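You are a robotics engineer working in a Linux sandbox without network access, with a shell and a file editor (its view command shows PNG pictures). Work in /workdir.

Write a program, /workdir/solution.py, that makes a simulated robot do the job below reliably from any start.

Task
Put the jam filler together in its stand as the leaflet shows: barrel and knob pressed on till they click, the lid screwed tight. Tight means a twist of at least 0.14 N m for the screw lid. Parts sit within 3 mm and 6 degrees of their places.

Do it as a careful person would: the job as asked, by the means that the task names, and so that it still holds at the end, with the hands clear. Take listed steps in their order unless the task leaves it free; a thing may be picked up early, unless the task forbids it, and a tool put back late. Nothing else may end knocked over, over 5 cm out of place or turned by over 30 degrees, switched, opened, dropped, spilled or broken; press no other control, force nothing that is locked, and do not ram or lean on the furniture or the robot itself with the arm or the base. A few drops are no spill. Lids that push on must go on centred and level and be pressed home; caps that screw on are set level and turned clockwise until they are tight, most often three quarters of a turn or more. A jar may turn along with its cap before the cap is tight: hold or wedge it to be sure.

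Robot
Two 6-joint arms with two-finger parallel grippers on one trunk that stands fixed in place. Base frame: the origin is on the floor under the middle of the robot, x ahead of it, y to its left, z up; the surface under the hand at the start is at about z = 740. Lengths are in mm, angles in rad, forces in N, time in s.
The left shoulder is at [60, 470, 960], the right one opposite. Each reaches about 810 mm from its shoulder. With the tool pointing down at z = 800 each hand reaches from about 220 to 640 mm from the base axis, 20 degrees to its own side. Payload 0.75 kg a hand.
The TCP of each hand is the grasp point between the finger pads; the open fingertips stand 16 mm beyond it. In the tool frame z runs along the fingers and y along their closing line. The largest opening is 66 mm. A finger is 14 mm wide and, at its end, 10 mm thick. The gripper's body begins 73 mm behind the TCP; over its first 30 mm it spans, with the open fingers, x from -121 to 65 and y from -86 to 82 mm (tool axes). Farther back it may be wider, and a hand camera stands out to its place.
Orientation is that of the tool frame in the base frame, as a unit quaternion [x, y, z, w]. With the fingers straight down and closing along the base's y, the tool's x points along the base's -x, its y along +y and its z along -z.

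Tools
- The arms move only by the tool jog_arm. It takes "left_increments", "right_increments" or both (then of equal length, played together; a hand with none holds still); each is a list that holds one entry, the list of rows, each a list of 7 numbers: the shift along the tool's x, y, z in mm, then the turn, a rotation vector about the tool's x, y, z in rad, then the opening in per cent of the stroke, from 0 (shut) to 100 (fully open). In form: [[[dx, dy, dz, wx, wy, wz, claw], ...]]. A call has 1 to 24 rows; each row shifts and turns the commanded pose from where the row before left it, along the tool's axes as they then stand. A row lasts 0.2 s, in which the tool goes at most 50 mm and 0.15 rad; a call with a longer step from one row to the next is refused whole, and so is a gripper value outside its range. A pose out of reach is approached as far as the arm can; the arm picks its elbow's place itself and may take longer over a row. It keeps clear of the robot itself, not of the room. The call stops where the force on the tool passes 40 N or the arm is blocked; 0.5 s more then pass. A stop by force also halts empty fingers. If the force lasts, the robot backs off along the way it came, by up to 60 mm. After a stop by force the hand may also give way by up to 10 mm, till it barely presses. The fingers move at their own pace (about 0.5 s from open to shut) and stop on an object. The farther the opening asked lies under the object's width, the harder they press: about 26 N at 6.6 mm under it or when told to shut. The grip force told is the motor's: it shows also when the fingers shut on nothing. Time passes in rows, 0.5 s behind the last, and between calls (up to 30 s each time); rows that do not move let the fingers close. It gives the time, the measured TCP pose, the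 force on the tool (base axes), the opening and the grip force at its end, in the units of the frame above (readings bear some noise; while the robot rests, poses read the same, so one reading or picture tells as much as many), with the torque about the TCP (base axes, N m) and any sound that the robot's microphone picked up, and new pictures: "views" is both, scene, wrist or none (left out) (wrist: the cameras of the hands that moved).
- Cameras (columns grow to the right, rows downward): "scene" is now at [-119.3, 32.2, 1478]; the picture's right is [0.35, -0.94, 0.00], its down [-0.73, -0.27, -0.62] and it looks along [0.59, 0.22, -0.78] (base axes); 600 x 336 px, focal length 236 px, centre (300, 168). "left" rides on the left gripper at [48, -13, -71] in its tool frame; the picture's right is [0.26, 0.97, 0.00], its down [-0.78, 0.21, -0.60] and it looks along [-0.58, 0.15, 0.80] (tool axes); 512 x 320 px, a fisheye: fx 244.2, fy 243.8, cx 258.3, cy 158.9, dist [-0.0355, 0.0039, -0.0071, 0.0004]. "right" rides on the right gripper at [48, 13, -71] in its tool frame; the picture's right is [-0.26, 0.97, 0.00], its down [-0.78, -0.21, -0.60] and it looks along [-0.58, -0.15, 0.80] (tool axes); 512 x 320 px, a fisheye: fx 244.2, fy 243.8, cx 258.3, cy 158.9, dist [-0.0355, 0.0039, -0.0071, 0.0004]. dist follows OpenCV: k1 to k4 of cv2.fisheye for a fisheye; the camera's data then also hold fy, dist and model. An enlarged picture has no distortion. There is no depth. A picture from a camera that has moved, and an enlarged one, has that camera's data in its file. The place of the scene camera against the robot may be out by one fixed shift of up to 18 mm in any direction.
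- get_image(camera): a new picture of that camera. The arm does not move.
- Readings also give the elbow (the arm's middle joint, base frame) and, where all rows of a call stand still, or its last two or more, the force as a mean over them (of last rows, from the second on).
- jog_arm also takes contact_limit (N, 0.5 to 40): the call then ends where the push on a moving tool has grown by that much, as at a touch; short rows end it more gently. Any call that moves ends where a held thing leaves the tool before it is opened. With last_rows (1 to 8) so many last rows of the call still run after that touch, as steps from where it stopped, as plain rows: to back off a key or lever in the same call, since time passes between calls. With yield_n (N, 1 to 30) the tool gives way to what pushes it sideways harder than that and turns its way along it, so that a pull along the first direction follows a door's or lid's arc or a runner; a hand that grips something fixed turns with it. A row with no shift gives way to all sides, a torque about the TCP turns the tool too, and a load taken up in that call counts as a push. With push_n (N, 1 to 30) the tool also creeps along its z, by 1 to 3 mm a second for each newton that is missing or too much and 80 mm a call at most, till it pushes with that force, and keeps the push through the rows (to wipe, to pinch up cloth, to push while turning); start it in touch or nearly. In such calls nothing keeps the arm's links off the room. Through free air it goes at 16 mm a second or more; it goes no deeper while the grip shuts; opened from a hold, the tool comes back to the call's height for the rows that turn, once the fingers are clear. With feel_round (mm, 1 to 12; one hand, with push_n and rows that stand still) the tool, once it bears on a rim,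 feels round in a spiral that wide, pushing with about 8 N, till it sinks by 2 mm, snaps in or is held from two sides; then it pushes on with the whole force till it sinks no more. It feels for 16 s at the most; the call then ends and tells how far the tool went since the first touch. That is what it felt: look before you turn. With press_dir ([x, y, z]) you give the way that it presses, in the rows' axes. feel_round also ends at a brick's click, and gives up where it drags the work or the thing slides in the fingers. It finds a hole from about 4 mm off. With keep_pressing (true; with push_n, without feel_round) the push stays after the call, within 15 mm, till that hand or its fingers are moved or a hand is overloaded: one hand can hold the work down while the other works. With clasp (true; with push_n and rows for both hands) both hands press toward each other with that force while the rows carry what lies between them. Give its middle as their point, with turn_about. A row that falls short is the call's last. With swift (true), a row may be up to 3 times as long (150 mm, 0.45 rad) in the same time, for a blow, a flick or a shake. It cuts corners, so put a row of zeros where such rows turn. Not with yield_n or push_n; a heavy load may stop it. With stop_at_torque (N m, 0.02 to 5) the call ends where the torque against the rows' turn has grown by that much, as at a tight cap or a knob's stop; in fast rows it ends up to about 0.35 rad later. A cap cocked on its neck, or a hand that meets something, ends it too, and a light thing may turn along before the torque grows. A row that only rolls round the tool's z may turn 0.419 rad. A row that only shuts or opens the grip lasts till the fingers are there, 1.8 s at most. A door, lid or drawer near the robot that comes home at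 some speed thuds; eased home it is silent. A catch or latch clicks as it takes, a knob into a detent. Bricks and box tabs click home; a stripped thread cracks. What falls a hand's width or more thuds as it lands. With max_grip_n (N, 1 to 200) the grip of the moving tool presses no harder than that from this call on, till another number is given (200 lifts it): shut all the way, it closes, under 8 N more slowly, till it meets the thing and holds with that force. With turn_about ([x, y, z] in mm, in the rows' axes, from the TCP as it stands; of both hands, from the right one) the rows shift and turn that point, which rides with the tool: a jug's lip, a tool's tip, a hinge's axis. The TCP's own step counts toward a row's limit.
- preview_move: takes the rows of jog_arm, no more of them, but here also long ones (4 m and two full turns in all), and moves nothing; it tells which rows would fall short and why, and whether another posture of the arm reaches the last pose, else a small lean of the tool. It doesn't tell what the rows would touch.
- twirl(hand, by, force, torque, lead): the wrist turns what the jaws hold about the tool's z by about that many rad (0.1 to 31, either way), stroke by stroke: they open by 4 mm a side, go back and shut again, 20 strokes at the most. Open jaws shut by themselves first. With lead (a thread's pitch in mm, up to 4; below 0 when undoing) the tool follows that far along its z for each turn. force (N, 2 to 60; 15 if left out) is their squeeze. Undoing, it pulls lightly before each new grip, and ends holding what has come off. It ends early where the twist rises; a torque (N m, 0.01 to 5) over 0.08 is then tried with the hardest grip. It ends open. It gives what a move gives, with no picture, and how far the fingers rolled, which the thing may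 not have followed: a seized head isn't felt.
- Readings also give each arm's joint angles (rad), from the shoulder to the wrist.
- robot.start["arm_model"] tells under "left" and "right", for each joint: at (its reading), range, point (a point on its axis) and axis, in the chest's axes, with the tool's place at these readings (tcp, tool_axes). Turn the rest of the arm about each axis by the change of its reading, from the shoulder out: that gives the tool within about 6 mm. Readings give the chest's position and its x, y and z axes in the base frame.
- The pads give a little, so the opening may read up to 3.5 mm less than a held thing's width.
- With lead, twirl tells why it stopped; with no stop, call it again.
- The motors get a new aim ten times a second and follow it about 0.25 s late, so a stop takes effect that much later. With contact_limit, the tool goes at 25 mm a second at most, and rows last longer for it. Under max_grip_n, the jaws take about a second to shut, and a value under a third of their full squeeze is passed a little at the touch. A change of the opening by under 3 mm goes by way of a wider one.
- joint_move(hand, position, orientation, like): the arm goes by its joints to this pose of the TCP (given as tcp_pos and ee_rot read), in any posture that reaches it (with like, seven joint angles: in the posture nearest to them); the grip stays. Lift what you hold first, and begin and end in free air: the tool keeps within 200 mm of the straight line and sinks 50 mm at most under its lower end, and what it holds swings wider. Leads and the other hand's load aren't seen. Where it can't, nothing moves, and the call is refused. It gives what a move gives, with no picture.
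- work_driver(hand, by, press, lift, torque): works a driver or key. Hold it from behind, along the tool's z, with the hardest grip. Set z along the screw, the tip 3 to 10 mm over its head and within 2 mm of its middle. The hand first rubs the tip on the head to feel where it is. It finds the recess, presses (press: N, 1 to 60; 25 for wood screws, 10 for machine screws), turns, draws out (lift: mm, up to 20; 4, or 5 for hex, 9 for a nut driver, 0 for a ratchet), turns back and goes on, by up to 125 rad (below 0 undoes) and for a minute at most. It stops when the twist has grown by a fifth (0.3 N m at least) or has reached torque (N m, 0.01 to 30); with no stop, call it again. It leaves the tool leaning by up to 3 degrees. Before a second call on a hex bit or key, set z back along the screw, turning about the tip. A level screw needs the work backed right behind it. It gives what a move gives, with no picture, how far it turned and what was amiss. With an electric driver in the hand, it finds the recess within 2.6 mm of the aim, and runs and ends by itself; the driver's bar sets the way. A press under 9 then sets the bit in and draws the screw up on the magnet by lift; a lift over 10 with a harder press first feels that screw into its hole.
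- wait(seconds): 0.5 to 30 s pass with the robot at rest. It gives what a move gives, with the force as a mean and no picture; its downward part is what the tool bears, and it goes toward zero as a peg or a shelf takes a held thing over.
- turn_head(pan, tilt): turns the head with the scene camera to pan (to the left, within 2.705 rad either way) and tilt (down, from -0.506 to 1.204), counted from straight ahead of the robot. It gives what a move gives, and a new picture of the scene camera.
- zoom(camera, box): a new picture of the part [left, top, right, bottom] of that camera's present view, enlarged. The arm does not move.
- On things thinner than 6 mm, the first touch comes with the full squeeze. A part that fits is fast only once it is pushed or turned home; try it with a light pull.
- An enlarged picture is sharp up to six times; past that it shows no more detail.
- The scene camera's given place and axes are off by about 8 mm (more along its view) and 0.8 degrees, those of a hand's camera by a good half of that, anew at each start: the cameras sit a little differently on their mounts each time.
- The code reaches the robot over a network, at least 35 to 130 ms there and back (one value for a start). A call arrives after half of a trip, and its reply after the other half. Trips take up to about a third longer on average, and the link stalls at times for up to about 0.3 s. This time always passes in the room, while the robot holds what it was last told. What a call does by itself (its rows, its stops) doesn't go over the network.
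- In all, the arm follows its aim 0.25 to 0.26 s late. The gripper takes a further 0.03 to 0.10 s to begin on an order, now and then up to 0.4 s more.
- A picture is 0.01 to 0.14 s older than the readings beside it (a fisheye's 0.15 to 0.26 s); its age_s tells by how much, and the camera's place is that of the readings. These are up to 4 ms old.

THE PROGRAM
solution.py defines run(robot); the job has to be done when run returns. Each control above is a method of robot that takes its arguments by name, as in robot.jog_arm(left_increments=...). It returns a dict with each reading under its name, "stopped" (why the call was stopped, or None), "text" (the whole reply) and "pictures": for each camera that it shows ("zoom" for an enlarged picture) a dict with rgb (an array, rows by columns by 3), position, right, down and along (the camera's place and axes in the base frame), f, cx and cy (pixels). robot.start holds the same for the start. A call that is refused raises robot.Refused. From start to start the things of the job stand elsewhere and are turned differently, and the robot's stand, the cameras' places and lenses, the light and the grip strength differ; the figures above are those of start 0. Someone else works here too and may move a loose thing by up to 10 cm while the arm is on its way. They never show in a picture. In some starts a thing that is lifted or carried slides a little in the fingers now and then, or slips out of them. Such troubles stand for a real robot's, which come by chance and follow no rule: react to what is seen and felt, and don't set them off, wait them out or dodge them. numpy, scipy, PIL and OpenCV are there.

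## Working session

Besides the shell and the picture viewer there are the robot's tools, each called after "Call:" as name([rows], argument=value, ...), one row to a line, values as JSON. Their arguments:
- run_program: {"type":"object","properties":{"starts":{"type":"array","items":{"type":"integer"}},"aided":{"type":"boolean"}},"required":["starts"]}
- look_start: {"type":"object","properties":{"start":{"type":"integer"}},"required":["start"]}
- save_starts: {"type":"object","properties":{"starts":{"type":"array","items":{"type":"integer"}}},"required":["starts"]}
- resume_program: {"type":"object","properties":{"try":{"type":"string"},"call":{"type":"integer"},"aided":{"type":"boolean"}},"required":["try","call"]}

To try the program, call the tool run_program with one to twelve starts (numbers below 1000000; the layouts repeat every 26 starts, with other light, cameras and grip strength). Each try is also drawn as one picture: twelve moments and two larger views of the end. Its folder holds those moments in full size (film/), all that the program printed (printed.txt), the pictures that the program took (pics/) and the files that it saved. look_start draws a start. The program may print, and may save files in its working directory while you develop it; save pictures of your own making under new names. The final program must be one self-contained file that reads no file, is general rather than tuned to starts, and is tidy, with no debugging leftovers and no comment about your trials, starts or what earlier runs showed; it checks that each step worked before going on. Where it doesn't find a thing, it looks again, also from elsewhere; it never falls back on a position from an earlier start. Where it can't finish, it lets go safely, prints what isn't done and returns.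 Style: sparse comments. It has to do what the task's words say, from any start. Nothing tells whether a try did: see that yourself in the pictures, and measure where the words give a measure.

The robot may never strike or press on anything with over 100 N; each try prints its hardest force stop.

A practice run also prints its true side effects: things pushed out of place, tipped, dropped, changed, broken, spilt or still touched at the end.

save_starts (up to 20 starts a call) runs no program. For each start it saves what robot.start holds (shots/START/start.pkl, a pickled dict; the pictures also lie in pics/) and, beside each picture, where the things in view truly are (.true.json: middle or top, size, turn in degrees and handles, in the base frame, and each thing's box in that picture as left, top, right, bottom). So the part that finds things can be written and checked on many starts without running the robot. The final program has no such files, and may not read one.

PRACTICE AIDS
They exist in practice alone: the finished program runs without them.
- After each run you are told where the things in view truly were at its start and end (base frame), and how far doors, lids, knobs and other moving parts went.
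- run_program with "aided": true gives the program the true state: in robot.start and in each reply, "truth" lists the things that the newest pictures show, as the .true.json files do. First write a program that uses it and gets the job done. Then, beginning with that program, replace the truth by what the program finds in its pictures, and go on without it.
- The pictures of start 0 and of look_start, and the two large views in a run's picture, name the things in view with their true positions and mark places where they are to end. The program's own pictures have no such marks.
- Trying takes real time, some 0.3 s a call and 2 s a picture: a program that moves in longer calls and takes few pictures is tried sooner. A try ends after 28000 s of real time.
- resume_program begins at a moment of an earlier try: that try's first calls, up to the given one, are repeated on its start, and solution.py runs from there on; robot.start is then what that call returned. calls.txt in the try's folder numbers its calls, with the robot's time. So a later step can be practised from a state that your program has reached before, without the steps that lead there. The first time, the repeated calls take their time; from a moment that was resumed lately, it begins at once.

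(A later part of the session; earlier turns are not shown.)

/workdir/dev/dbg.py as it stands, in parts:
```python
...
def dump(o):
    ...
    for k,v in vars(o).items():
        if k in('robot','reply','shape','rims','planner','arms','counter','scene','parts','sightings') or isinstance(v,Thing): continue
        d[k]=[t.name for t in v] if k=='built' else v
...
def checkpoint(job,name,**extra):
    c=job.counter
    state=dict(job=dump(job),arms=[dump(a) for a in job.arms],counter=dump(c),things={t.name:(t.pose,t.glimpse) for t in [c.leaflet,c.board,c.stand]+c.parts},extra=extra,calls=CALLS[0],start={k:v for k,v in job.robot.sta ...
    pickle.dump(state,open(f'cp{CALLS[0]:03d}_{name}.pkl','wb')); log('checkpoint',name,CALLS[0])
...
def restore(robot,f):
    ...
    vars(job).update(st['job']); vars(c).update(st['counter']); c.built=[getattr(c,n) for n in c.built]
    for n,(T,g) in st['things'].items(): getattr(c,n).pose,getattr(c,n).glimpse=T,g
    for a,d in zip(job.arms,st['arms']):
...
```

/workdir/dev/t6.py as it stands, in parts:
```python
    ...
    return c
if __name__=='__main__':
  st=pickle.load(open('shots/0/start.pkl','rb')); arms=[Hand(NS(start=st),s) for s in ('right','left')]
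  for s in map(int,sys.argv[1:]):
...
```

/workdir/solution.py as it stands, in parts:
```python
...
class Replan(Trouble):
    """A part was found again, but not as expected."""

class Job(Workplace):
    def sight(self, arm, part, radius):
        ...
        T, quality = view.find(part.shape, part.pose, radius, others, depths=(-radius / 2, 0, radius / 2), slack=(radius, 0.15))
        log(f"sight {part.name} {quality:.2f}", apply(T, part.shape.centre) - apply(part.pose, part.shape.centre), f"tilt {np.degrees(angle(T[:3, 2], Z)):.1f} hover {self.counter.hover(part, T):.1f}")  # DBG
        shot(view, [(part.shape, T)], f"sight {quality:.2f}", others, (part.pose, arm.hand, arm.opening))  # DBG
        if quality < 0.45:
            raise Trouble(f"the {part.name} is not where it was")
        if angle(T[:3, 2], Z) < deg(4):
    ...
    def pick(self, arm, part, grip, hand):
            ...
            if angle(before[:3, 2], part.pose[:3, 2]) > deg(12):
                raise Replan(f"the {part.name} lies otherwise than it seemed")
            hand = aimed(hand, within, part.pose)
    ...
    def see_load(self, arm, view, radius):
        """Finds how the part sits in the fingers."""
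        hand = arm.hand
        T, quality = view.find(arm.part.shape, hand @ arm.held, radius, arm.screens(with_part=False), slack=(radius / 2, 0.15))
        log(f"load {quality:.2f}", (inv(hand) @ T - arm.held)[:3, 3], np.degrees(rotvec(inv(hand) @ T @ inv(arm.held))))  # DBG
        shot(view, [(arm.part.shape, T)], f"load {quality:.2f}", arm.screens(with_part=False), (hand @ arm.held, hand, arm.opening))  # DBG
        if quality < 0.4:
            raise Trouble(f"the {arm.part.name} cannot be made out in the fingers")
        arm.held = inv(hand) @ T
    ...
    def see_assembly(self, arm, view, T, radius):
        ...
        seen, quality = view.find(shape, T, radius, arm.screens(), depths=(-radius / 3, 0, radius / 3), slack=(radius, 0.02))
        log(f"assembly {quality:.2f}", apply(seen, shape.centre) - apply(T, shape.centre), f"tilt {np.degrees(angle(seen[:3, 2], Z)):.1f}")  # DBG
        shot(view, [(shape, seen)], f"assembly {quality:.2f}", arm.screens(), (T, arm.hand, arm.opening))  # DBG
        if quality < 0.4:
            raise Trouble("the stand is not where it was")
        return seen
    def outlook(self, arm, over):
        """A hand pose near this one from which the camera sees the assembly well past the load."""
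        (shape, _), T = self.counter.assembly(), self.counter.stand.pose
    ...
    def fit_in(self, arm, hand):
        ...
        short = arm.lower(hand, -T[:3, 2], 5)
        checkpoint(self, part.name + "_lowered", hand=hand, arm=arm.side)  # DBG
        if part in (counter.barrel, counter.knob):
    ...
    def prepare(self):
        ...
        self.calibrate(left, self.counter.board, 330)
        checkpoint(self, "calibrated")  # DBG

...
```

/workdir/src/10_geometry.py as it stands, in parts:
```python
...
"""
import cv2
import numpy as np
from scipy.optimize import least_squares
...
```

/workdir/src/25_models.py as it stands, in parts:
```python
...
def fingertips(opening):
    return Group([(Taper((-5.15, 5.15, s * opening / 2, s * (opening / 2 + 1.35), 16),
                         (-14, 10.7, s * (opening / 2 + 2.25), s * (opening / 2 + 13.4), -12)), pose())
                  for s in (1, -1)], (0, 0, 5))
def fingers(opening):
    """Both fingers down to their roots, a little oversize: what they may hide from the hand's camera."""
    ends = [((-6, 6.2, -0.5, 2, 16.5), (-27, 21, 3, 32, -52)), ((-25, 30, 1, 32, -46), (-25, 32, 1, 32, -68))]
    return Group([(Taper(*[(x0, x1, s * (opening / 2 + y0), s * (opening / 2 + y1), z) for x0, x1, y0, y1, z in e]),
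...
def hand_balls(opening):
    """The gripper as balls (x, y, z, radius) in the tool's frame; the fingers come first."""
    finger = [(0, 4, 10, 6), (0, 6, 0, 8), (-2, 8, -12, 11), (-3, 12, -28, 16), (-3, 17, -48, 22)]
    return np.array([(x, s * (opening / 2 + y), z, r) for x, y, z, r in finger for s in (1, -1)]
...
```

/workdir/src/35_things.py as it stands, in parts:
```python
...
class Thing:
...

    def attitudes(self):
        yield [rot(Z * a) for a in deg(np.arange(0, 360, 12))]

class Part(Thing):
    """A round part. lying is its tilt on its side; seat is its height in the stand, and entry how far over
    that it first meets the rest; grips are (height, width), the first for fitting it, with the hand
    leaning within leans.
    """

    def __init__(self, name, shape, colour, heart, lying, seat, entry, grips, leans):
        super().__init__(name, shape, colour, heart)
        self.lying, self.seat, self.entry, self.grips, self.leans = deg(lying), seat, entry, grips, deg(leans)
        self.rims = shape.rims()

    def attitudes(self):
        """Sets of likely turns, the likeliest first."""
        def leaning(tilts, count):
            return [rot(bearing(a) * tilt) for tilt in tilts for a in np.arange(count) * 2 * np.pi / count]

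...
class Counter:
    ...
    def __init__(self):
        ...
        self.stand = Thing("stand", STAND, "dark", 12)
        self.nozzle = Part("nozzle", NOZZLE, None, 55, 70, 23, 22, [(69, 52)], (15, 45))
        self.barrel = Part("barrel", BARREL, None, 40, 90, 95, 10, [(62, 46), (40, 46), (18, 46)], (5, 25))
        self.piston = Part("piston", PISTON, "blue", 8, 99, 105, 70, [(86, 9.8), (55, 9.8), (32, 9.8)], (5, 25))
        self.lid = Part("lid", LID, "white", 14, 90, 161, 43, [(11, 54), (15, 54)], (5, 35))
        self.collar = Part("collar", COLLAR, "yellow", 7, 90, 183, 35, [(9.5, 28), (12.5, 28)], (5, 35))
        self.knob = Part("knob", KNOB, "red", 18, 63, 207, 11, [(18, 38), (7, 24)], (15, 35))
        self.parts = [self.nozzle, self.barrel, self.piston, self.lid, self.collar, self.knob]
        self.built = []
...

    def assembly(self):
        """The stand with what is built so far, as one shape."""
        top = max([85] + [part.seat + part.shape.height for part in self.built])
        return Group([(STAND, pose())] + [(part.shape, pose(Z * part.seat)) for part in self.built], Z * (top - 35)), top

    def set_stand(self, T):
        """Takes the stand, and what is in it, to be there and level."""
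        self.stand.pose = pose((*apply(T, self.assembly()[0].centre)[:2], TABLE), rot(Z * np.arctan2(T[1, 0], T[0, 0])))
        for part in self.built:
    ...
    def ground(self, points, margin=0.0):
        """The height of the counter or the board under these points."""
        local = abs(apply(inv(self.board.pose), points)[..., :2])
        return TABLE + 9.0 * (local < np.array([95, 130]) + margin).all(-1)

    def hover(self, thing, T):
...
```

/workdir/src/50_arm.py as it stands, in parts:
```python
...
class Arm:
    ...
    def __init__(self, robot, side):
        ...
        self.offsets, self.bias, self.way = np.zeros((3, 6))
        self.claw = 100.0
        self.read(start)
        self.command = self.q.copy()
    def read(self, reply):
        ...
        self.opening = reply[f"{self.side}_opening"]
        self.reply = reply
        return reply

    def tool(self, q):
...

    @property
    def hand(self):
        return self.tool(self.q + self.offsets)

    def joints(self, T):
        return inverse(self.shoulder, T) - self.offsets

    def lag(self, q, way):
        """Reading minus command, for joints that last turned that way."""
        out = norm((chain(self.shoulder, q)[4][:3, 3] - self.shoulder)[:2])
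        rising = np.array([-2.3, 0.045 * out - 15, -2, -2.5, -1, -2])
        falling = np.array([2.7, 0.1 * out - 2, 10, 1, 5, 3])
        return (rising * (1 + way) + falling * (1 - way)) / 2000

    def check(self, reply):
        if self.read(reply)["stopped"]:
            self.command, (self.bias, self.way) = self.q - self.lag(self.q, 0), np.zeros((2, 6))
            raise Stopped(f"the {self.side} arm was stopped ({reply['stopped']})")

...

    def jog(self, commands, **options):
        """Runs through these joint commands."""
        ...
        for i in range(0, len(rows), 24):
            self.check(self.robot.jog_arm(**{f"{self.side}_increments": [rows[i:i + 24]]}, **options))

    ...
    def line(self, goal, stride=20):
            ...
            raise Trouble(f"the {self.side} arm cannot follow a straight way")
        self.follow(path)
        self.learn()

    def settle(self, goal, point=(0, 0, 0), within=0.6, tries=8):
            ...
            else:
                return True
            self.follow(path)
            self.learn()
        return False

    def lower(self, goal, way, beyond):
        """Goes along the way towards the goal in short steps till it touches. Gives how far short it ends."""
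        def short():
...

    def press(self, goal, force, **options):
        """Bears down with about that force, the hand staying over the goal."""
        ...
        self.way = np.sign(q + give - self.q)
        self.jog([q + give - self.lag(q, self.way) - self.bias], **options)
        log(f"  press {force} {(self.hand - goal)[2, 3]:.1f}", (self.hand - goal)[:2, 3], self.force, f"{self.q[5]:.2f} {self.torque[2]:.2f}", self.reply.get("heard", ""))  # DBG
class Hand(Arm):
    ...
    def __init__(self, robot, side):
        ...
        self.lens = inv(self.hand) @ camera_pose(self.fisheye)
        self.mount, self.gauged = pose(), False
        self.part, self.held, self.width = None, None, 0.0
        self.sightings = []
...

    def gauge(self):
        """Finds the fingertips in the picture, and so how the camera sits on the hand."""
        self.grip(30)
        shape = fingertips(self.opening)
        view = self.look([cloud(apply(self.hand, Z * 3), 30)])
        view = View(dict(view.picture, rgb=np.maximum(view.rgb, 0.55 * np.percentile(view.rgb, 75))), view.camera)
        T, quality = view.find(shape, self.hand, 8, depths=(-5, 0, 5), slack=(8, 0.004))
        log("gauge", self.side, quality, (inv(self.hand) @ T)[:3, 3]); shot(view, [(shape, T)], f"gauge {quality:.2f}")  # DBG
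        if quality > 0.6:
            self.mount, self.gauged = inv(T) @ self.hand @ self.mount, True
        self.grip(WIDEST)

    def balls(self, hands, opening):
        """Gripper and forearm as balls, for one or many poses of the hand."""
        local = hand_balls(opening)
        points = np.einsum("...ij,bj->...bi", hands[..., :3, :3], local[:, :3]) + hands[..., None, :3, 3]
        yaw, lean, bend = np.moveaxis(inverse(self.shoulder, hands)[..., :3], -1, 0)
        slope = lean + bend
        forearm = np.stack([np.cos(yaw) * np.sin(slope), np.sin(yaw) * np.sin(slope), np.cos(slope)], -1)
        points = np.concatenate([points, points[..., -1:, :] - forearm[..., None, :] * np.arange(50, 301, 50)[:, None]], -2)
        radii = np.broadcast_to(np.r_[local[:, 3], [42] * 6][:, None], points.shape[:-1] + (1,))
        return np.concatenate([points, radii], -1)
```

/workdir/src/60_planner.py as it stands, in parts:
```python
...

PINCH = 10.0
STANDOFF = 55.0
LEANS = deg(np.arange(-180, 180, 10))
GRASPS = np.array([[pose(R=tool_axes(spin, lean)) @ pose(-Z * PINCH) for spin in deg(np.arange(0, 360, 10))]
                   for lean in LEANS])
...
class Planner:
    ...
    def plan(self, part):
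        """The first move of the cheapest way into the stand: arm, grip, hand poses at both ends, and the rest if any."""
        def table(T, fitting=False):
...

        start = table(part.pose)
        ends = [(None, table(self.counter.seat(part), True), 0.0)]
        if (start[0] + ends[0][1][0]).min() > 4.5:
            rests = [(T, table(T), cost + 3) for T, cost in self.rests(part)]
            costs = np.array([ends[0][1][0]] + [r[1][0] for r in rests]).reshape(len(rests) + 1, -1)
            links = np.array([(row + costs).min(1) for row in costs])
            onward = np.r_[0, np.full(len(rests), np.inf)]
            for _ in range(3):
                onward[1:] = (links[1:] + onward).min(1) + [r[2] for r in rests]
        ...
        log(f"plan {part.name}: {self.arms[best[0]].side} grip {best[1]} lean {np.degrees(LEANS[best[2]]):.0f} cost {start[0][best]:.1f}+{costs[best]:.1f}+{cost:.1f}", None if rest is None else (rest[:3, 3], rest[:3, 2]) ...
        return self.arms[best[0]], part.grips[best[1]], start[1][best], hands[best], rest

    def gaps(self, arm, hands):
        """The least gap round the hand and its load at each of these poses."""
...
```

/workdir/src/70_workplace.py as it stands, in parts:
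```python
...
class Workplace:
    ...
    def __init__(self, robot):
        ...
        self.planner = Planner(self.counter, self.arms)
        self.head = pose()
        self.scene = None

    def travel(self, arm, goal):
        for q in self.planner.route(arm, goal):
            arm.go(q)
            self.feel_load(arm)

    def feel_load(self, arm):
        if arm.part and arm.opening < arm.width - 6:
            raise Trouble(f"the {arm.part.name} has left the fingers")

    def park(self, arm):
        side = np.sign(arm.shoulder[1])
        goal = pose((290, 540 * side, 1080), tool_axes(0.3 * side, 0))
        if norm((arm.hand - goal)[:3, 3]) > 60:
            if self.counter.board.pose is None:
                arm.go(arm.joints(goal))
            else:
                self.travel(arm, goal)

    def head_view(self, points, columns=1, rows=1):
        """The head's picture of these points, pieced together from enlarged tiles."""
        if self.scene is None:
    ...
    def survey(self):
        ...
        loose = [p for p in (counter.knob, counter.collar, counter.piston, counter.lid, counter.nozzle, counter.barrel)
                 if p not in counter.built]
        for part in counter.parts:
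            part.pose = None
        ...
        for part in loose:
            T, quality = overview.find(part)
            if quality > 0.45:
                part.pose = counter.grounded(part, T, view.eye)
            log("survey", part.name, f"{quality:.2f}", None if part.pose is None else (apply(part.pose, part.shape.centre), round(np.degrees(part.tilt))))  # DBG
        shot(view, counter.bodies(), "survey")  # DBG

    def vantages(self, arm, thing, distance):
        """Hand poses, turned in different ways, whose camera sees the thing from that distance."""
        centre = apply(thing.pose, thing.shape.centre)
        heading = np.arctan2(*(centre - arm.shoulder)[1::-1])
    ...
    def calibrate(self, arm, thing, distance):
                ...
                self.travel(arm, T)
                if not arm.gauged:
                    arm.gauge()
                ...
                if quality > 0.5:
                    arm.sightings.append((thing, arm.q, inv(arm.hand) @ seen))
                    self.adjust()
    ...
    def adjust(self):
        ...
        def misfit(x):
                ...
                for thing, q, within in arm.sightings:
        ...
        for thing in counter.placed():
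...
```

```bash
cd /workdir
python3 - <<'EOF'
p='src/25_models.py'; s=open(p).read()
s=s.replace('Taper((-5.15, 5.15,','Taper((-1.85, 8.45,').replace('(-14, 10.7, s','(-10.7, 14, s')
s=s.replace('[((-6, 6.2, -0.5, 2, 16.5), (-27, 21, 3, 32, -52)), ((-25, 30, 1, 32, -46), (-25, 32, 1, 32, -68))]','[((-2.7, 9.5, -0.5, 2, 16.5), (-24, 24, 3, 32, -52)), ((-22, 33, 1, 32, -46), (-22, 35, 1, 32, -68))]')
s=s.replace('[(0, 4, 10, 6), (0, 6, 0, 8), (-2, 8, -12, 11), (-3, 12, -28, 16), (-3, 17, -48, 22)]','[(3, 4, 10, 6), (2, 6, 0, 8), (1, 8, -12, 11), (0, 12, -28, 16), (0, 17, -48, 22)]')
open(p,'w').write(s)

p='src/35_things.py'; s=open(p).read()
s=s.replace('90, 161, 43,','90, 163, 41,').replace('90, 183, 35,','90, 185, 33,')
s=s.replace('''    def assembly(self):
        """The stand with what is built so far, as one shape."""
        top = max([85] + [part.seat + part.shape.height for part in self.built])
        return Group([(STAND, pose())] + [(part.shape, pose(Z * part.seat)) for part in self.built], Z * (top - 35)), top
''','''    @property
    def top(self):
        return max([85] + [part.seat + part.shape.height for part in self.built])

    def assembly(self, with_stand=True):
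        """What is built so far as one shape, in the stand's frame."""
        return Group([(STAND, pose())] * with_stand + [(p.shape, pose(Z * p.seat)) for p in self.built], Z * (self.top - 35))

    def is_mounted(self, part):
        """Whether the part sits on the assembly, though perhaps not yet home."""
        if part.pose is None:
            return False
        off = apply(inv(self.seat(part)) @ part.pose, part.shape.centre) - part.shape.centre
        return norm(off[:2]) < 7 and -6 < off[2] < 13 and part.tilt < deg(12)
''').replace('apply(T, self.assembly()[0].centre)[:2]','apply(T, Z * (self.top - 35))[:2]')
s=s.replace('''        """The height of the counter or the board under these points."""
        local = abs(apply(inv(self.board.pose), points)[..., :2])
        return TABLE + 9.0 * (local < np.array([95, 130]) + margin).all(-1)
''','''        """The height of the counter, the board or the stand's foot under these points."""
        height = np.full(points.shape[:-1], TABLE)
        for thing, middle, half, rise in ((self.board, (0, 0), (95, 130), 9), (self.stand, (0, 12.3), (60, 67.5), 12.4)):
            local = abs(apply(inv(thing.pose), points)[..., :2] - middle)
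            height[(local < np.add(half, margin)).all(-1)] = TABLE + rise
        return height
''')
s=s.replace('''    @property
    def tilt(self):''','''    def righted(self, view, T):
        """Of two poses with the same outline, the right one: the barrel's band shows white; a collar has no top."""
        flipped = T @ pose(Z * self.shape.height, rot(X * np.pi))
        if self.shape is BARREL:
            eye = apply(inv(T), view.eye)
            side = np.array([23 * bearing(a) for a in np.arctan2(eye[1], eye[0]) + deg(np.arange(-50, 51, 10))])
            low, high = (np.median(view.sample(view.rgb, view.project(apply(T, side + np.outer(z, Z)[:, None]))).min(2))
                         for z in ((3, 6, 9), (71, 74, 77)))
            log("  band", low, high, level=2)  # DBG
            return flipped if low > high * (1 + 0.3 * T[2, 2]) else T
        return flipped if self.shape is COLLAR and T[2, 2] < 0 else T

    @property
    def tilt(self):''')
open(p,'w').write(s)

p='src/50_arm.py'; s=open(p).read()
a=s.index('    def lower('); b=s.index('    def press(')
s=s[:a]+'''    def lower(self, goal, beyond, way=-Z):
        """Goes along the way towards the goal in short steps till it touches. Gives how far short it ends."""
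        def short():
            return (goal[:3, 3] - self.hand[:3, 3]) @ way

        aim = short()
        while aim > -beyond:
            before = short()
            aim -= 2 if aim < 12 else 3.5
            self.follow([self.joints(shifted(goal, -way * aim))])
            log(f"  lower {aim:.1f} {short():.1f}", (self.hand - goal)[:2, 3], self.force, self.reply.get("heard", ""), level=2)  # DBG
            if self.force[2] > (4.5 if before - short() < 0.8 else 7.5):
                break
            self.learn()
        log(f"  lowered to {short():.1f}", (self.hand - goal)[:2, 3], self.force)  # DBG
        return short()

'''+s[b:]
s=s.replace('''    def press(self, goal, force, **options):''','''    def press(self, goal, force):''').replace('self.way) - self.bias], **options)','self.way) - self.bias])')
s=s.replace('''    def jog(self, commands, **options):''','''    def jog(self, commands):''').replace('[rows[i:i + 24]]}, **options))','[rows[i:i + 24]]}))')
s=s.replace('''        self.claw = 100.0
''','''        self.claw, self.heard = 100.0, ""
''').replace('''        self.reply = reply
        return reply
''','''        self.heard += str(reply.get("heard", ""))
        self.reply = reply  # DBG
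        if reply.get("heard"): log("HEARD", reply["heard"])  # DBG
''').replace('''        if self.read(reply)["stopped"]:
''','''        self.read(reply)
        if reply["stopped"]:
''')
s=s.replace('self.mount, self.gauged = pose(), False','self.mount, self.gauged = pose(), 0.0').replace('self.part, self.held, self.width = None, None, 0.0','self.part, self.held, self.grasp = None, None, None')
a=s.index('    def gauge(self):'); b=s.index('    def balls(')
s=s[:a]+'''    def gauge(self):
        """Finds the fingertips in the picture, and so how the camera sits on the hand."""
        self.grip(30)
        shape = fingertips(self.opening)
        view = self.look([cloud(apply(self.hand, (3, 0, 3)), 30)])
        view = View(dict(view.picture, rgb=np.maximum(view.rgb, 0.55 * np.percentile(view.rgb, 75))), view.camera)
        T, quality = view.find(shape, self.hand, 9, depths=(-5, 0, 5), slack=(8, 0.002))
        log("gauge", self.side, f"{quality:.2f}", (inv(self.mount) @ inv(self.hand) @ T)[:3, 3]); shot(view, [(shape, T)], f"gauge {quality:.2f}")  # DBG
        if quality > max(self.gauged, 0.5):
            self.mount, self.gauged = inv(T) @ self.hand @ self.mount, quality
        self.grip(WIDEST)

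    @property
    def width(self):
        return self.part.grips[self.grasp[0]][1]

    def feel_load(self):
        if self.part and not -6 < self.opening - self.width < 4:
            raise Trouble(f"the {self.part.name} is not properly between the fingers")

'''+s[b:]
s=s.replace('''        return False

    def lower''','''
    def lower''').replace('''            else:
                return True
            self.follow(path)''','''            else:
                break
            self.follow(path)''')
open(p,'w').write(s)

p='src/60_planner.py'; s=open(p).read()
s=s.replace('PINCH = 10.0','PINCH = np.array([2.0, 0.0, 10.0])').replace('pose(-Z * PINCH)','pose(-PINCH)')
s=s.replace('''        """The first move of the cheapest way into the stand: arm, grip, hand poses at both ends, and the rest if any."""''','''        """The first move of the cheapest way into the stand: arm, grasp, hand poses at both ends, and the rest if any."""''')
s=s.replace('''        start = table(part.pose)
        ends = [(None, table(self.counter.seat(part), True), 0.0)]
        if (start[0] + ends[0][1][0]).min() > 4.5:
''','''        ends = [(None, table(self.counter.seat(part), True), 0.0)]
        start = table(part.pose) if part.pose is not None else (np.full_like(ends[0][1][0], np.inf), ends[0][1][1])
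        for i, arm in enumerate(self.arms):
            if arm.part is part:
                start[0][(i, *arm.grasp)] = 0
        if (start[0] + ends[0][1][0]).min() > 5:
''').replace('return self.arms[best[0]], part.grips[best[1]], start','return self.arms[best[0]], best[1:], start')
s=s.replace('''    def gaps(self''','''    def approach(self, part):
        """The arm and the hand pose that best get at the part in its seat."""
        found = [(arm, *self.options(arm, part, self.counter.seat(part), True)) for arm in self.arms]
        arm, costs, hands = min(found, key=lambda f: f[1].min() - 2 * f[0].is_near(self.counter.stand))
        if not np.isfinite(costs.min()):
            raise Trouble("no hand reaches the stand")
        return arm, hands[0, costs[0].argmin()]

    def stroke(self, top):
        """An arm, the point of its hand to set on this spot, and hand poses for a long clockwise turn about it."""
        turns = np.arange(27, -28, -1) / 10
        for pitch in deg([0, 4, 8, 13, 20, 28]):
            point = np.array([min(5.5, 25 * pitch), 0, 16])
            for arm in sorted(self.arms, key=lambda arm: not arm.is_near(self.counter.stand)):
                heading = np.arctan2(*(top - arm.shoulder)[1::-1])
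                hands = np.array([pose(top, tool_axes(heading + turn, pitch)) @ pose(-point) for turn in turns])
                good = (margin(arm.joints(moved(hands, Z * 9))) > 0.03) & (self.counter.clearance(arm.balls(hands, 36)[:, 10:]) > 10)
                span = np.minimum(np.cumprod(good[27::-1]).sum(), np.cumprod(good[27:]).sum()) - 1
                if span >= (12 if pitch < 0.3 else 6):
                    log(f"stroke {arm.side} pitch {np.degrees(pitch):.0f} span {span}")  # DBG
                    return arm, point, hands[27 - span:28 + span]
        raise Trouble("no hand can turn the lid")

    def gaps(self''')
open(p,'w').write(s)
p='src/50_arm.py'; s=open(p).read()
s=s.replace('''    def lag(self''','''    def is_near(self, thing):
        return norm((self.hand - thing.pose)[:2, 3]) < 130

    def lag(self''',1); open(p,'w').write(s)

p='src/70_workplace.py'; s=open(p).read()
a=s.index('    def travel('); b=s.index('    def park(')
s=s[:a]+'''    def travel(self, arm, goal):
        for other in self.arms:
            if other is not arm and not self.is_parked(other) and goal is not self.berths[arm]:
                self.park(other)
        for q in self.planner.route(arm, goal):
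            arm.go(q)
            arm.feel_load()

    def is_parked(self, arm):
        return norm((arm.hand - self.berths[arm])[:3, 3]) < 60

    def park(self, arm):
        if self.is_parked(arm):
            return
        if self.counter.stand.pose is None:
            arm.go(arm.joints(self.berths[arm]))
        else:
            self.travel(arm, self.berths[arm])

'''+s[s.index('    def head_view('):]
s=s.replace('''        self.head = pose()
''','''        self.berths = {arm: pose((290, 540 * side, 1080), tool_axes(0.3 * side, 0)) for arm, side in zip(self.arms, (-1, 1))}
        self.head = pose()
''')
s=s.replace('''                 if p not in counter.built]
''','''                 if p not in counter.built and all(arm.part is not p for arm in self.arms)]
''')
s=s.replace('''            T, quality = overview.find(part)
            if quality > 0.45:
                part.pose = counter.grounded(part, T, view.eye)
''','''            T, quality = overview.find(part)
            if quality > 0.45:
                part.pose = counter.grounded(part, part.righted(view, T), view.eye)
            if part is self.in_work:
                T, match = view.find(part.shape, shifted(counter.seat(part), 3 * Z), 6, counter.bodies([part]), slack=(2, 0.03))
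                log("  on the stand?", f"{match:.2f}")  # DBG
                if match > max(quality, 0.55):
                    part.pose = shifted(counter.seat(part), 2 * Z)
''').replace('''        self.scene = None
''','''        self.scene, self.in_work = None, None
''',1)
s=s.replace('''                if not arm.gauged:''','''                if arm.gauged < 0.88:''').replace('inv(arm.hand) @ seen))','inv(arm.hand @ arm.mount) @ seen))').replace('arm.tool(q + offset) @ within','arm.tool(q + offset) @ arm.mount @ within')
s=s.replace('''        for thing in counter.placed():
            thing.pose = poses[thing] if thing in marks else counter.grounded(thing, change @ thing.pose, apply(head, eye))''','''        for thing in counter.placed():
            thing.pose = poses[thing] if thing in marks else counter.grounded(thing, change @ thing.pose, apply(head, eye))''')
open(p,'w').write(s)
EOF
cat > src/80_job.py <<'EOF'


# ---------------------------------------------------------------- taking and putting down

class Replan(Trouble):
    """A part was found again, but not as expected."""


class Handler(Workplace):
    def sight(self, arm, part, radius):
        """The part's pose as the hand's camera has it."""
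        view = arm.look([cloud(apply(part.pose, part.shape.centre), 0.9 * part.shape.reach + 0.7 * radius)])
        others = arm.screens() + self.counter.bodies([part, self.counter.leaflet])
        T, quality = view.find(part.shape, part.pose, radius, others, depths=(-radius / 2, 0, radius / 2), slack=(radius, 0.15))
        log(f"sight {part.name} {quality:.2f}", apply(T, part.shape.centre) - apply(part.pose, part.shape.centre), f"tilt {np.degrees(angle(T[:3, 2], Z)):.1f} hover {self.counter.hover(part, T):.1f}")  # DBG
        shot(view, [(part.shape, T)], f"sight {quality:.2f}", others, (part.pose, arm.hand, arm.opening))  # DBG
        if quality < 0.45:
            raise Trouble(f"the {part.name} is not where it was")
        T = part.righted(view, T)
        if angle(T[:3, 2], Z) < deg(4):
            T = turned(T, swing(T[:3, 2], Z), apply(T, part.shape.centre))
        return T

    def pick(self, arm, part, grasp, hand):
        within = inv(hand) @ part.pose
        arm.grip(spread(part.grips[grasp[0]][1]))
        self.travel(arm, backed(hand, STANDOFF))
        for radius, short in ((25, 8), (8, 0)):
            before, part.pose = part.pose, self.sight(arm, part, radius)
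            if angle(before[:3, 2], part.pose[:3, 2]) > deg(12):
                arm.line(backed(arm.hand, STANDOFF * (short == 0)))
                raise Replan(f"the {part.name} lies otherwise than it seemed")
            hand = aimed(hand, within, part.pose)
            arm.line(backed(hand, short))
            arm.settle(backed(hand, short), PINCH, within=1.0 if short == 0 else 2.0, tries=4)
        on_stand = part.pose[2, 3] > TABLE + 15 and norm((part.pose - self.counter.stand.pose)[:2, 3]) < 25
        arm.grip(0)
        arm.part, arm.grasp, arm.held, part.pose = part, grasp, within, None
        log(f"gripped {arm.opening} force {arm.reply[arm.side + '_gripper_force']}")  # DBG
        arm.line(shifted(arm.hand, Z * (self.counter.top - part.seat + 15 if on_stand else 35)))
        arm.feel_load()

    def see_load(self, arm, view, radius):
        """Finds how the part sits in the fingers."""
        hand, shape, screens = arm.hand, arm.part.shape, arm.screens(with_part=False)
        T, quality = view.find(shape, hand @ arm.held, radius, screens, slack=(radius / 2, 0.15))
        if quality < 0.6:
            guesses = [hand @ turned(arm.held, rot(Y * a), PINCH) for a in deg([0, -10, 10, -20, 20, -32, 32])]
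            T, quality = max([(T, quality)] + [view.find(shape, at, 20, screens, (-8, 0, 8), slack=(8, 0.15)) for at in guesses],
                             key=lambda found: found[1])
        log(f"load {quality:.2f}", (inv(hand) @ T - arm.held)[:3, 3], np.degrees(rotvec(inv(hand) @ T @ inv(arm.held))))  # DBG
        shot(view, [(shape, T)], f"load {quality:.2f}", screens, (hand @ arm.held, hand, arm.opening))  # DBG
        if quality < 0.4:
            raise Trouble(f"the {arm.part.name} cannot be made out in the fingers")
        arm.held = inv(hand) @ T

    def load_points(self, arm, radius):
        rims = apply(arm.hand @ arm.held, arm.part.rims)
        return rims + radius * unit(rims - rims.mean(0))

    def release(self, arm):
        arm.press(arm.hand, 0)
        width, arm.part.pose, arm.part = arm.width, arm.hand @ arm.held, None
        arm.grip(spread(width))
        arm.line(backed(arm.hand, STANDOFF))

    def put_down(self, arm, rest, hand):
        part = arm.part
        self.travel(arm, shifted(hand, Z * 35))
        self.see_load(arm, arm.look([self.load_points(arm, 8)]), 12)
        hand = aimed(hand, arm.held, rest)
        arm.line(shifted(hand, Z * 11))
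        arm.lower(hand, 10)
        self.release(arm)
        part.pose = shifted(part.pose, -Z * self.counter.hover(part, part.pose))


# ---------------------------------------------------------------- the job

class Job(Handler):
    def see_assembly(self, arm, view, T, radius, more=()):
        """The pose of the stand's axis, as given by the parts in it if there are enough of them."""
        counter = self.counter
        shape, others = counter.assembly(), arm.screens() + list(more)
        seen, quality = view.find(shape, T, radius, others, depths=(-radius / 3, 0, radius / 3), slack=(radius, 0.02))
        log(f"assembly {quality:.2f}", apply(seen, shape.centre) - apply(T, shape.centre), f"tilt {np.degrees(angle(seen[:3, 2], Z)):.1f}")  # DBG
        if len(counter.built) > 1:
            shape, others, T = counter.assembly(False), others + [(STAND, seen)], seen
            seen, match = view.find(shape, seen, 4, others, depths=(-2, 0, 2), slack=(2, 0.02))
            log(f"  parts {match:.2f}", apply(seen, shape.centre) - apply(T, shape.centre), f"tilt {np.degrees(angle(seen[:3, 2], Z)):.1f}")  # DBG
            quality = max(quality, match)
        shot(view, [(shape, seen)], f"assembly {quality:.2f}", others, (T, arm.hand, arm.opening))  # DBG
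        if quality < 0.42:
            raise Trouble("the stand is not where it was")
        return seen

    def outlook(self, arm, over):
        """A hand pose near this one from which the camera sees the assembly well past the load."""
        shape, T = self.counter.assembly(), self.counter.stand.pose
        ahead = unit(over[:3, 2] * (1, 1, 0))
        scores = []
        for back, side, up in itertools.product((0, 35, 70), (0, -40, 40), (0, 30)):
            hand = shifted(over, -back * ahead + side * np.cross(Z, ahead) + up * Z)
            if margin(arm.joints(hand)) > 0.03 and self.planner.gaps(arm, hand[None])[0] > 10:
                eye = apply(hand @ arm.mount, arm.lens[:3, 3])
                points = apply(T, shape.edges(apply(inv(T), eye), 6)[0])
                points = points[(abs(arm.pixels(points, hand) - (256, 160)) < (245, 150)).all(1)]
                for other, at in arm.screens(hand) + [(shape, T)]:
                    points = points[~other.hides(apply(inv(at), points), apply(inv(at), eye))]
                scores.append((len(points) * np.exp(-norm((back, side, up)) / 150), hand))
        return max(scores, key=lambda s: s[0], default=(0, over))[1]

    def line_up(self, arm, hand, T):
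        """Brings the load just over where it goes in. Gives the hand's pose for the seat, and the stand's."""
        part, top = arm.part, self.counter.top
        mouth = Z * (top - part.seat - part.entry)
        for _ in range(4):
            hand = aimed(hand, arm.held, T @ pose(Z * part.seat))
            arm.settle(shifted(hand, T[:3, 2] * (part.entry + 6)), apply(arm.held, mouth))
            view = arm.look([self.load_points(arm, 2), cloud(apply(T, Z * (top - 25)), 45)])
            self.see_load(arm, view, 5)
            T = self.see_assembly(arm, view, T, 5)
            miss = apply(inv(T) @ arm.hand @ arm.held, mouth)
            log("miss", miss - Z * (top + 6))  # DBG
            if norm(miss[:2]) < 1.2:
                break
        return aimed(hand, arm.held, T @ pose(Z * part.seat)), T

    def fit_in(self, arm, hand):
        """Sets the load on the assembly, pressing it home if it clicks."""
        counter, part = self.counter, arm.part
        clear = Z * (counter.top - part.seat + 15)
        self.travel(arm, self.outlook(arm, shifted(hand, clear + 7 * Z)))
        self.see_load(arm, arm.look([self.load_points(arm, 8)]), 12)
        view = arm.look([cloud(apply(counter.stand.pose, Z * (counter.top - 35)), 85)])
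        T = self.see_assembly(arm, view, counter.stand.pose, 25)
        counter.set_stand(T)
        hand = aimed(hand, arm.held, T @ pose(Z * part.seat))
        arm.line(shifted(hand, clear))
        try:
            for offset in ((0, 0, 0), (0, 0, 0), (1.5, 0, 0), (-1.5, 0, 0), (0, 1.5, 0), (0, -1.5, 0)):
                hand, T = self.line_up(arm, hand, T)
                hand = shifted(hand, offset)
                arm.heard = ""
                if arm.lower(hand, 6, -T[:3, 2]) < part.proud:
                    break
                arm.line(shifted(arm.hand, Z * 6))
            else:
                raise Trouble(f"the {part.name} does not go in")
        except Trouble:
            arm.line(shifted(hand, clear))
            raise
        checkpoint(self, part.name + "_lowered", hand=hand, arm=arm.side)  # DBG
        if part.clicks:
            self.press_home(arm, part, hand)
        self.release(arm)
        counter.set_stand(T)

    def press_home(self, arm, part, hand):
        """Presses harder and harder till the part clicks, or the fingers slide past it."""
        for force in (5, 9, 12, 15, 18, 21, 24):
            if "snap" in arm.heard or "click" in arm.heard or arm.hand[2, 3] < hand[2, 3] - 4:
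                break
            arm.press(hand, force)
        part.clicked = "snap" in arm.heard or "click" in arm.heard

    def inspect(self, arm, part):
        """Looks at the part on the assembly. Gives how high it stands over its seat."""
        counter = self.counter
        view = arm.look([cloud(apply(counter.stand.pose, Z * (counter.top - 20)), 60), cloud(apply(part.pose, part.shape.centre), part.shape.reach + 8)])
        T = self.see_assembly(arm, view, counter.stand.pose, 12, [(part.shape, part.pose)])
        counter.set_stand(T)
        others = arm.screens() + [(counter.assembly(), T)]
        seat = T @ pose(Z * part.seat)
        seen, quality = max((view.find(part.shape, shifted(seat, Z * rise), 6, others, slack=(3, 0.08)) for rise in (0, 6)),
                            key=lambda found: found[1])
        off = apply(inv(seat) @ seen, part.shape.centre) - part.shape.centre
        log(f"inspect {part.name} {quality:.2f}", off, f"tilt {np.degrees(angle(seen[:3, 2], T[:3, 2])):.1f}"); shot(view, [(part.shape, seen)], f"inspect {quality:.2f}", others, (seat, arm.hand, arm.opening))  # DBG
        part.pose = seen
        if quality < 0.4 or not counter.is_mounted(part):
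            raise Trouble(f"the {part.name} does not sit on the stand")
        return off[2]

    def push(self, arm, part, hand):
        """Presses the part home with the fingertips on its top."""
        hand = shifted(hand, part.pose[:3, 3] + Z * part.shape.height - apply(hand, (3, 0, 16)))
        arm.line(shifted(hand, Z * 12))
        arm.grip(part.pusher)
        arm.settle(shifted(hand, Z * 8), PINCH)
        arm.heard = ""
        arm.lower(hand, 14)
        self.press_home(arm, part, shifted(hand, -Z * 20))
        arm.line(shifted(hand, Z * 12))
        arm.grip(spread(part.grips[0][1]))
        arm.line(backed(arm.hand, 30))

    def screw(self, lid):
        """Turns the lid by its boss, the fingertips bearing on it so that the nozzle holds fast in the ring."""
        arm, point, hands = self.planner.stroke(lid.pose[:3, 3] + Z * 17)
        arm.grip(40)
        at, twists, hard = len(hands) // 2, [], 0
        self.travel(arm, shifted(hands[at], Z * 8))
        for turned_by in range(0, 400, len(hands)):
            for last in (at, 0):
                arm.follow(arm.joints(moved(hands[last:at + 1][::-1], Z * 8)))
                arm.learn()
                if last == 0 or turned_by == 0:
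                    lid.pose = self.sight(arm, lid, 12 if last else 6)
                    hands = moved(hands, lid.pose[:3, 3] + Z * 17 - apply(hands[0], point))
                    arm.settle(shifted(hands[last], Z * 6), point)
            arm.lower(hands[0], 8)
            arm.grip(0)
            if not 16 < arm.opening < 26:
                raise Trouble("the fingers missed the lid's boss")
            at = 0
            arm.press(hands[0], 10)
            while at < len(hands) - 1 and not lid.clicked:
                idle = np.median(twists[:12]) if len(twists) > 3 else 0.03
                snug = turned_by + at > 150 or (twists and twists[-1] > idle + 0.09)
                hard = hard + 1 if snug else 0
                at = min(at + (1 if snug else 6), len(hands) - 1)
                arm.press(hands[at], 20 if snug else 10)
                twists.append(arm.torque[2])
                twist = np.mean(twists[-3:]) - idle
                lid.clicked = hard >= 3 and twist > (0.24 if hard < 10 else 0.17)
            arm.press(hands[at], 0)
            arm.grip(40)
            arm.line(shifted(arm.hand, Z * 8))
            if lid.clicked:
                log(f"tight after {turned_by + at} twist {twist:.2f} idle {idle:.2f}")  # DBG
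                arm.follow(arm.joints(moved(hands[np.linspace(at, len(hands) // 2, 12).astype(int)], Z * 8)))
                return
        raise Trouble("the lid does not get tight")

    def finish(self, part):
        """Checks the part on the assembly, and presses or screws it home if need be."""
        counter = self.counter
        for _ in range(3):
            arm, hand = self.planner.approach(part)
            if angle(arm.hand[:3, 2], hand[:3, 2]) > deg(15) or norm((arm.hand - backed(hand, STANDOFF))[:3, 3]) > 25:
                arm.grip(spread(part.grips[0][1]))
                self.travel(arm, backed(hand, STANDOFF))
            rise = self.inspect(arm, part)
            if part is counter.lid and not part.clicked:
                self.screw(part)
            elif rise < (2.8 if part.clicked or not part.clicks else 1.2):
                counter.built.append(part)
                counter.set_stand(counter.stand.pose)
                return
            else:
                self.push(arm, part, hand)
        raise Trouble(f"the {part.name} does not go home")

    def advance(self, part):
        """One move with the part: onto the assembly, or to a place where it can be grasped otherwise."""
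        if self.counter.is_mounted(part):
            return self.finish(part)
        if part.pose is None and not any(arm.part for arm in self.arms):
            raise Trouble(f"the {part.name} is not to be seen")
        arm, grasp, start, end, rest = self.planner.plan(part)
        if not arm.part:
            self.pick(arm, part, grasp, start)
        if rest is None:
            self.fit_in(arm, end)
        else:
            self.put_down(arm, rest, end)
        checkpoint(self, part.name)  # DBG

    def recover(self):
        """Lets go of nothing that is held, gets clear and looks at the counter again."""
        for arm in self.arms:
            if arm.part and not -6 < arm.opening - arm.width < 4:
                arm.part = None
            if not arm.part and not self.is_parked(arm):
                arm.grip(max(arm.opening + 16, 30))
                arm.go(np.clip(arm.joints(backed(arm.hand, 45)), LOWEST, HIGHEST))
        self.survey()

    def install(self, part):
        self.in_work, troubled, setbacks = part, False, 0
        for _ in range(24):
            try:
                if troubled:
                    self.recover()
                troubled = False
                self.advance(part)
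            except Replan as trouble:
                log("REPLAN", trouble)  # DBG
            except (Trouble, self.robot.Refused) as trouble:
                log("TROUBLE", trouble); checkpoint(self, "trouble")  # DBG
                troubled, setbacks = True, setbacks + 1
                if setbacks > 4:
                    raise
            if part in self.counter.built:
                return
        raise Trouble(f"the {part.name} takes too many moves")

    def prepare(self):
        self.survey()
        right, left = self.arms
        self.calibrate(right, self.counter.stand, 260)
        self.calibrate(left, self.counter.board, 330)
        checkpoint(self, "calibrated")  # DBG

    def work(self):
        self.prepare()
        for part in self.counter.parts:
            self.install(part)
        for arm in self.arms:
            self.park(arm)
EOF
python3 - <<'EOF'
p='/workdir/src/10_geometry.py'; s=open(p).read()
s=s.replace('import cv2\n','import itertools\n\nimport cv2\n'); open(p,'w').write(s)
p='/workdir/src/35_things.py'; s=open(p).read()
a=s.index('    """A round part.'); b=s.index('    def attitudes(self):\n        """Sets')
s=s[:a]+'''    """A round part.

    lying: its tilt on its side. seat: its height in the stand; it first meets the rest by entry higher, and
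    sits by less than proud higher before it is home. grips: (height, width), the first for fitting it, with
    the hand leaning within leans. pusher: the opening with which the fingertips bear on its top.
    """

    def __init__(self, name, shape, colour, heart, lying, seat, entry, proud, grips, leans, pusher, clicks=False):
        super().__init__(name, shape, colour, heart)
        self.lying, self.seat, self.entry, self.proud = deg(lying), seat, entry, proud
        self.grips, self.leans, self.pusher, self.clicks = grips, deg(leans), pusher, clicks
        self.rims, self.clicked = shape.rims(), False

'''+s[b:]
a=s.index('        self.nozzle = Part('); b=s.index('        self.parts = [')
s=s[:a]+'''        self.nozzle = Part("nozzle", NOZZLE, None, 55, 70, 23, 22, 9, [(69, 52)], (15, 45), 26)
        self.barrel = Part("barrel", BARREL, None, 40, 90, 95, 10, 8.5, [(62, 46), (40, 46), (18, 46)], (5, 25), 31, True)
        self.piston = Part("piston", PISTON, "blue", 8, 99, 105, 70, 6, [(86, 9.8), (55, 9.8), (32, 9.8)], (5, 25), 0)
        self.lid = Part("lid", LID, "white", 14, 90, 163, 41, 10.5, [(11, 54), (15, 54)], (5, 35), 30)
        self.collar = Part("collar", COLLAR, "yellow", 7, 90, 185, 33, 8, [(9.5, 28), (12.5, 28)], (5, 35), 17)
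        self.knob = Part("knob", KNOB, "red", 18, 63, 207, 11, 8.5, [(18, 38), (7, 24)], (15, 35), 8, True)
'''+s[b:]
open(p,'w').write(s)
p='/workdir/dev/dbg.py'; s=open(p).read()
s=s.replace("'parts','sightings')","'parts','sightings','berths')").replace("(t.pose,t.glimpse) for","(t.pose,t.glimpse,getattr(t,'clicked',None)) for").replace("for n,(T,g) in st['things'].items(): getattr(c,n).pose,getattr(c,n).glimpse=T,g","for n,(T,g,k) in st['things'].items(): t=getattr(c,n); t.pose,t.glimpse,t.clicked=T,g,k")
open(p,'w').write(s)
EOF
cat > dev/main.py <<'EOF'
def run(robot):
    job=Job(Counting(robot))
    try: job.work(); log('DONE')
    except Exception: log(traceback.format_exc()); print('FAILED',traceback.format_exc()[-150:])
EOF
./build.sh dev/main.py; python3 -m pyflakes solution.py 2>&1 | head; cat > dev/t7.py <<'EOF'
exec(open('/workdir/dev/t6.py').read().split("if __name__")[0])
def log(*a,**k): print('  ',*a)
st=pickle.load(open('shots/0/start.pkl','rb')); arms=[Hand(NS(start=st),s) for s in ('right','left')]
for s in (0,7,12,22,3):
    c=world(s); m,t,p=head(s); v=View(m); c2=Counter(); c2.edge=c.edge; c2.leaflet.pose=c.leaflet.pose; c2.board.pose=c.board.pose; c2.stand.pose=c.stand.pose
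    T,q=Overview(v,c2).find(c2.barrel); print(s,q,T[:3,2],c2.barrel.righted(v,T)[:3,2])
for s in (1,15,22,25):
    c=world(s); pl=Planner(c,arms); c.built=c.parts[:3]; c.set_stand(c.stand.pose)
    for d in (0,40,80):
        c.set_stand(shifted(c.stand.pose,X*40*(d>0))); c.lid.pose=c.seat(c.lid)
        try: pl.stroke(c.lid.pose[:3,3]+Z*23)
        except Trouble as e: print(e)
EOF
OMP_NUM_THREADS=1 python3 dev/t7.py
```

```text
python3.13: No module named pyflakesTraceback (most recent call last):
  File "/workdir/dev/t7.py", line 5, in <module>
    c=world(s); m,t,p=head(s); v=View(m); c2=Counter(); c2.edge=c.edge; c2.leaflet.pose=c.leaflet.pose; c2.board.pose=c.board.pose; c2.stand.pose=c.stand.pose
  File "<string>", line 20, in world
  File "/workdir/src/35_things.py", line 248, in find
    guesses = [(self.counter.grounded(thing, pose(p - R @ thing.heart, R), self.view.eye), radius)
                ~~~~~~~~~~~~~~~~~~~~~^^^^^^^^^^^^^^^^^^^^^^^^^^^^^^^^^^^^^^^^^^^^^^^^^^^^
  File "/workdir/src/35_things.py", line 146, in grounded
    T = shifted(T, ray * self.hover(thing, T) / -ray[2])
                         ~~~~~~~~~~^^^^^^^^^^
  File "/workdir/src/35_things.py", line 139, in hover
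    heights = points[:, 2] - self.ground(points) + 1000 * (self.inland(points) < 0)
                             ~~~~~~~~~~~^^^^^^^^
  File "/workdir/src/35_things.py", line 130, in ground
    local = abs(apply(inv(thing.pose), points)[..., :2] - middle)
                      ~~~^^^^^^^^^^^^
  File "/workdir/src/10_geometry.py", line 64, in inv
    return pose(-T[:3, :3].T @ T[:3, 3], T[:3, :3].T)
                 ~^^^^^^^^
TypeError: 'NoneType' object is not subscriptable
```

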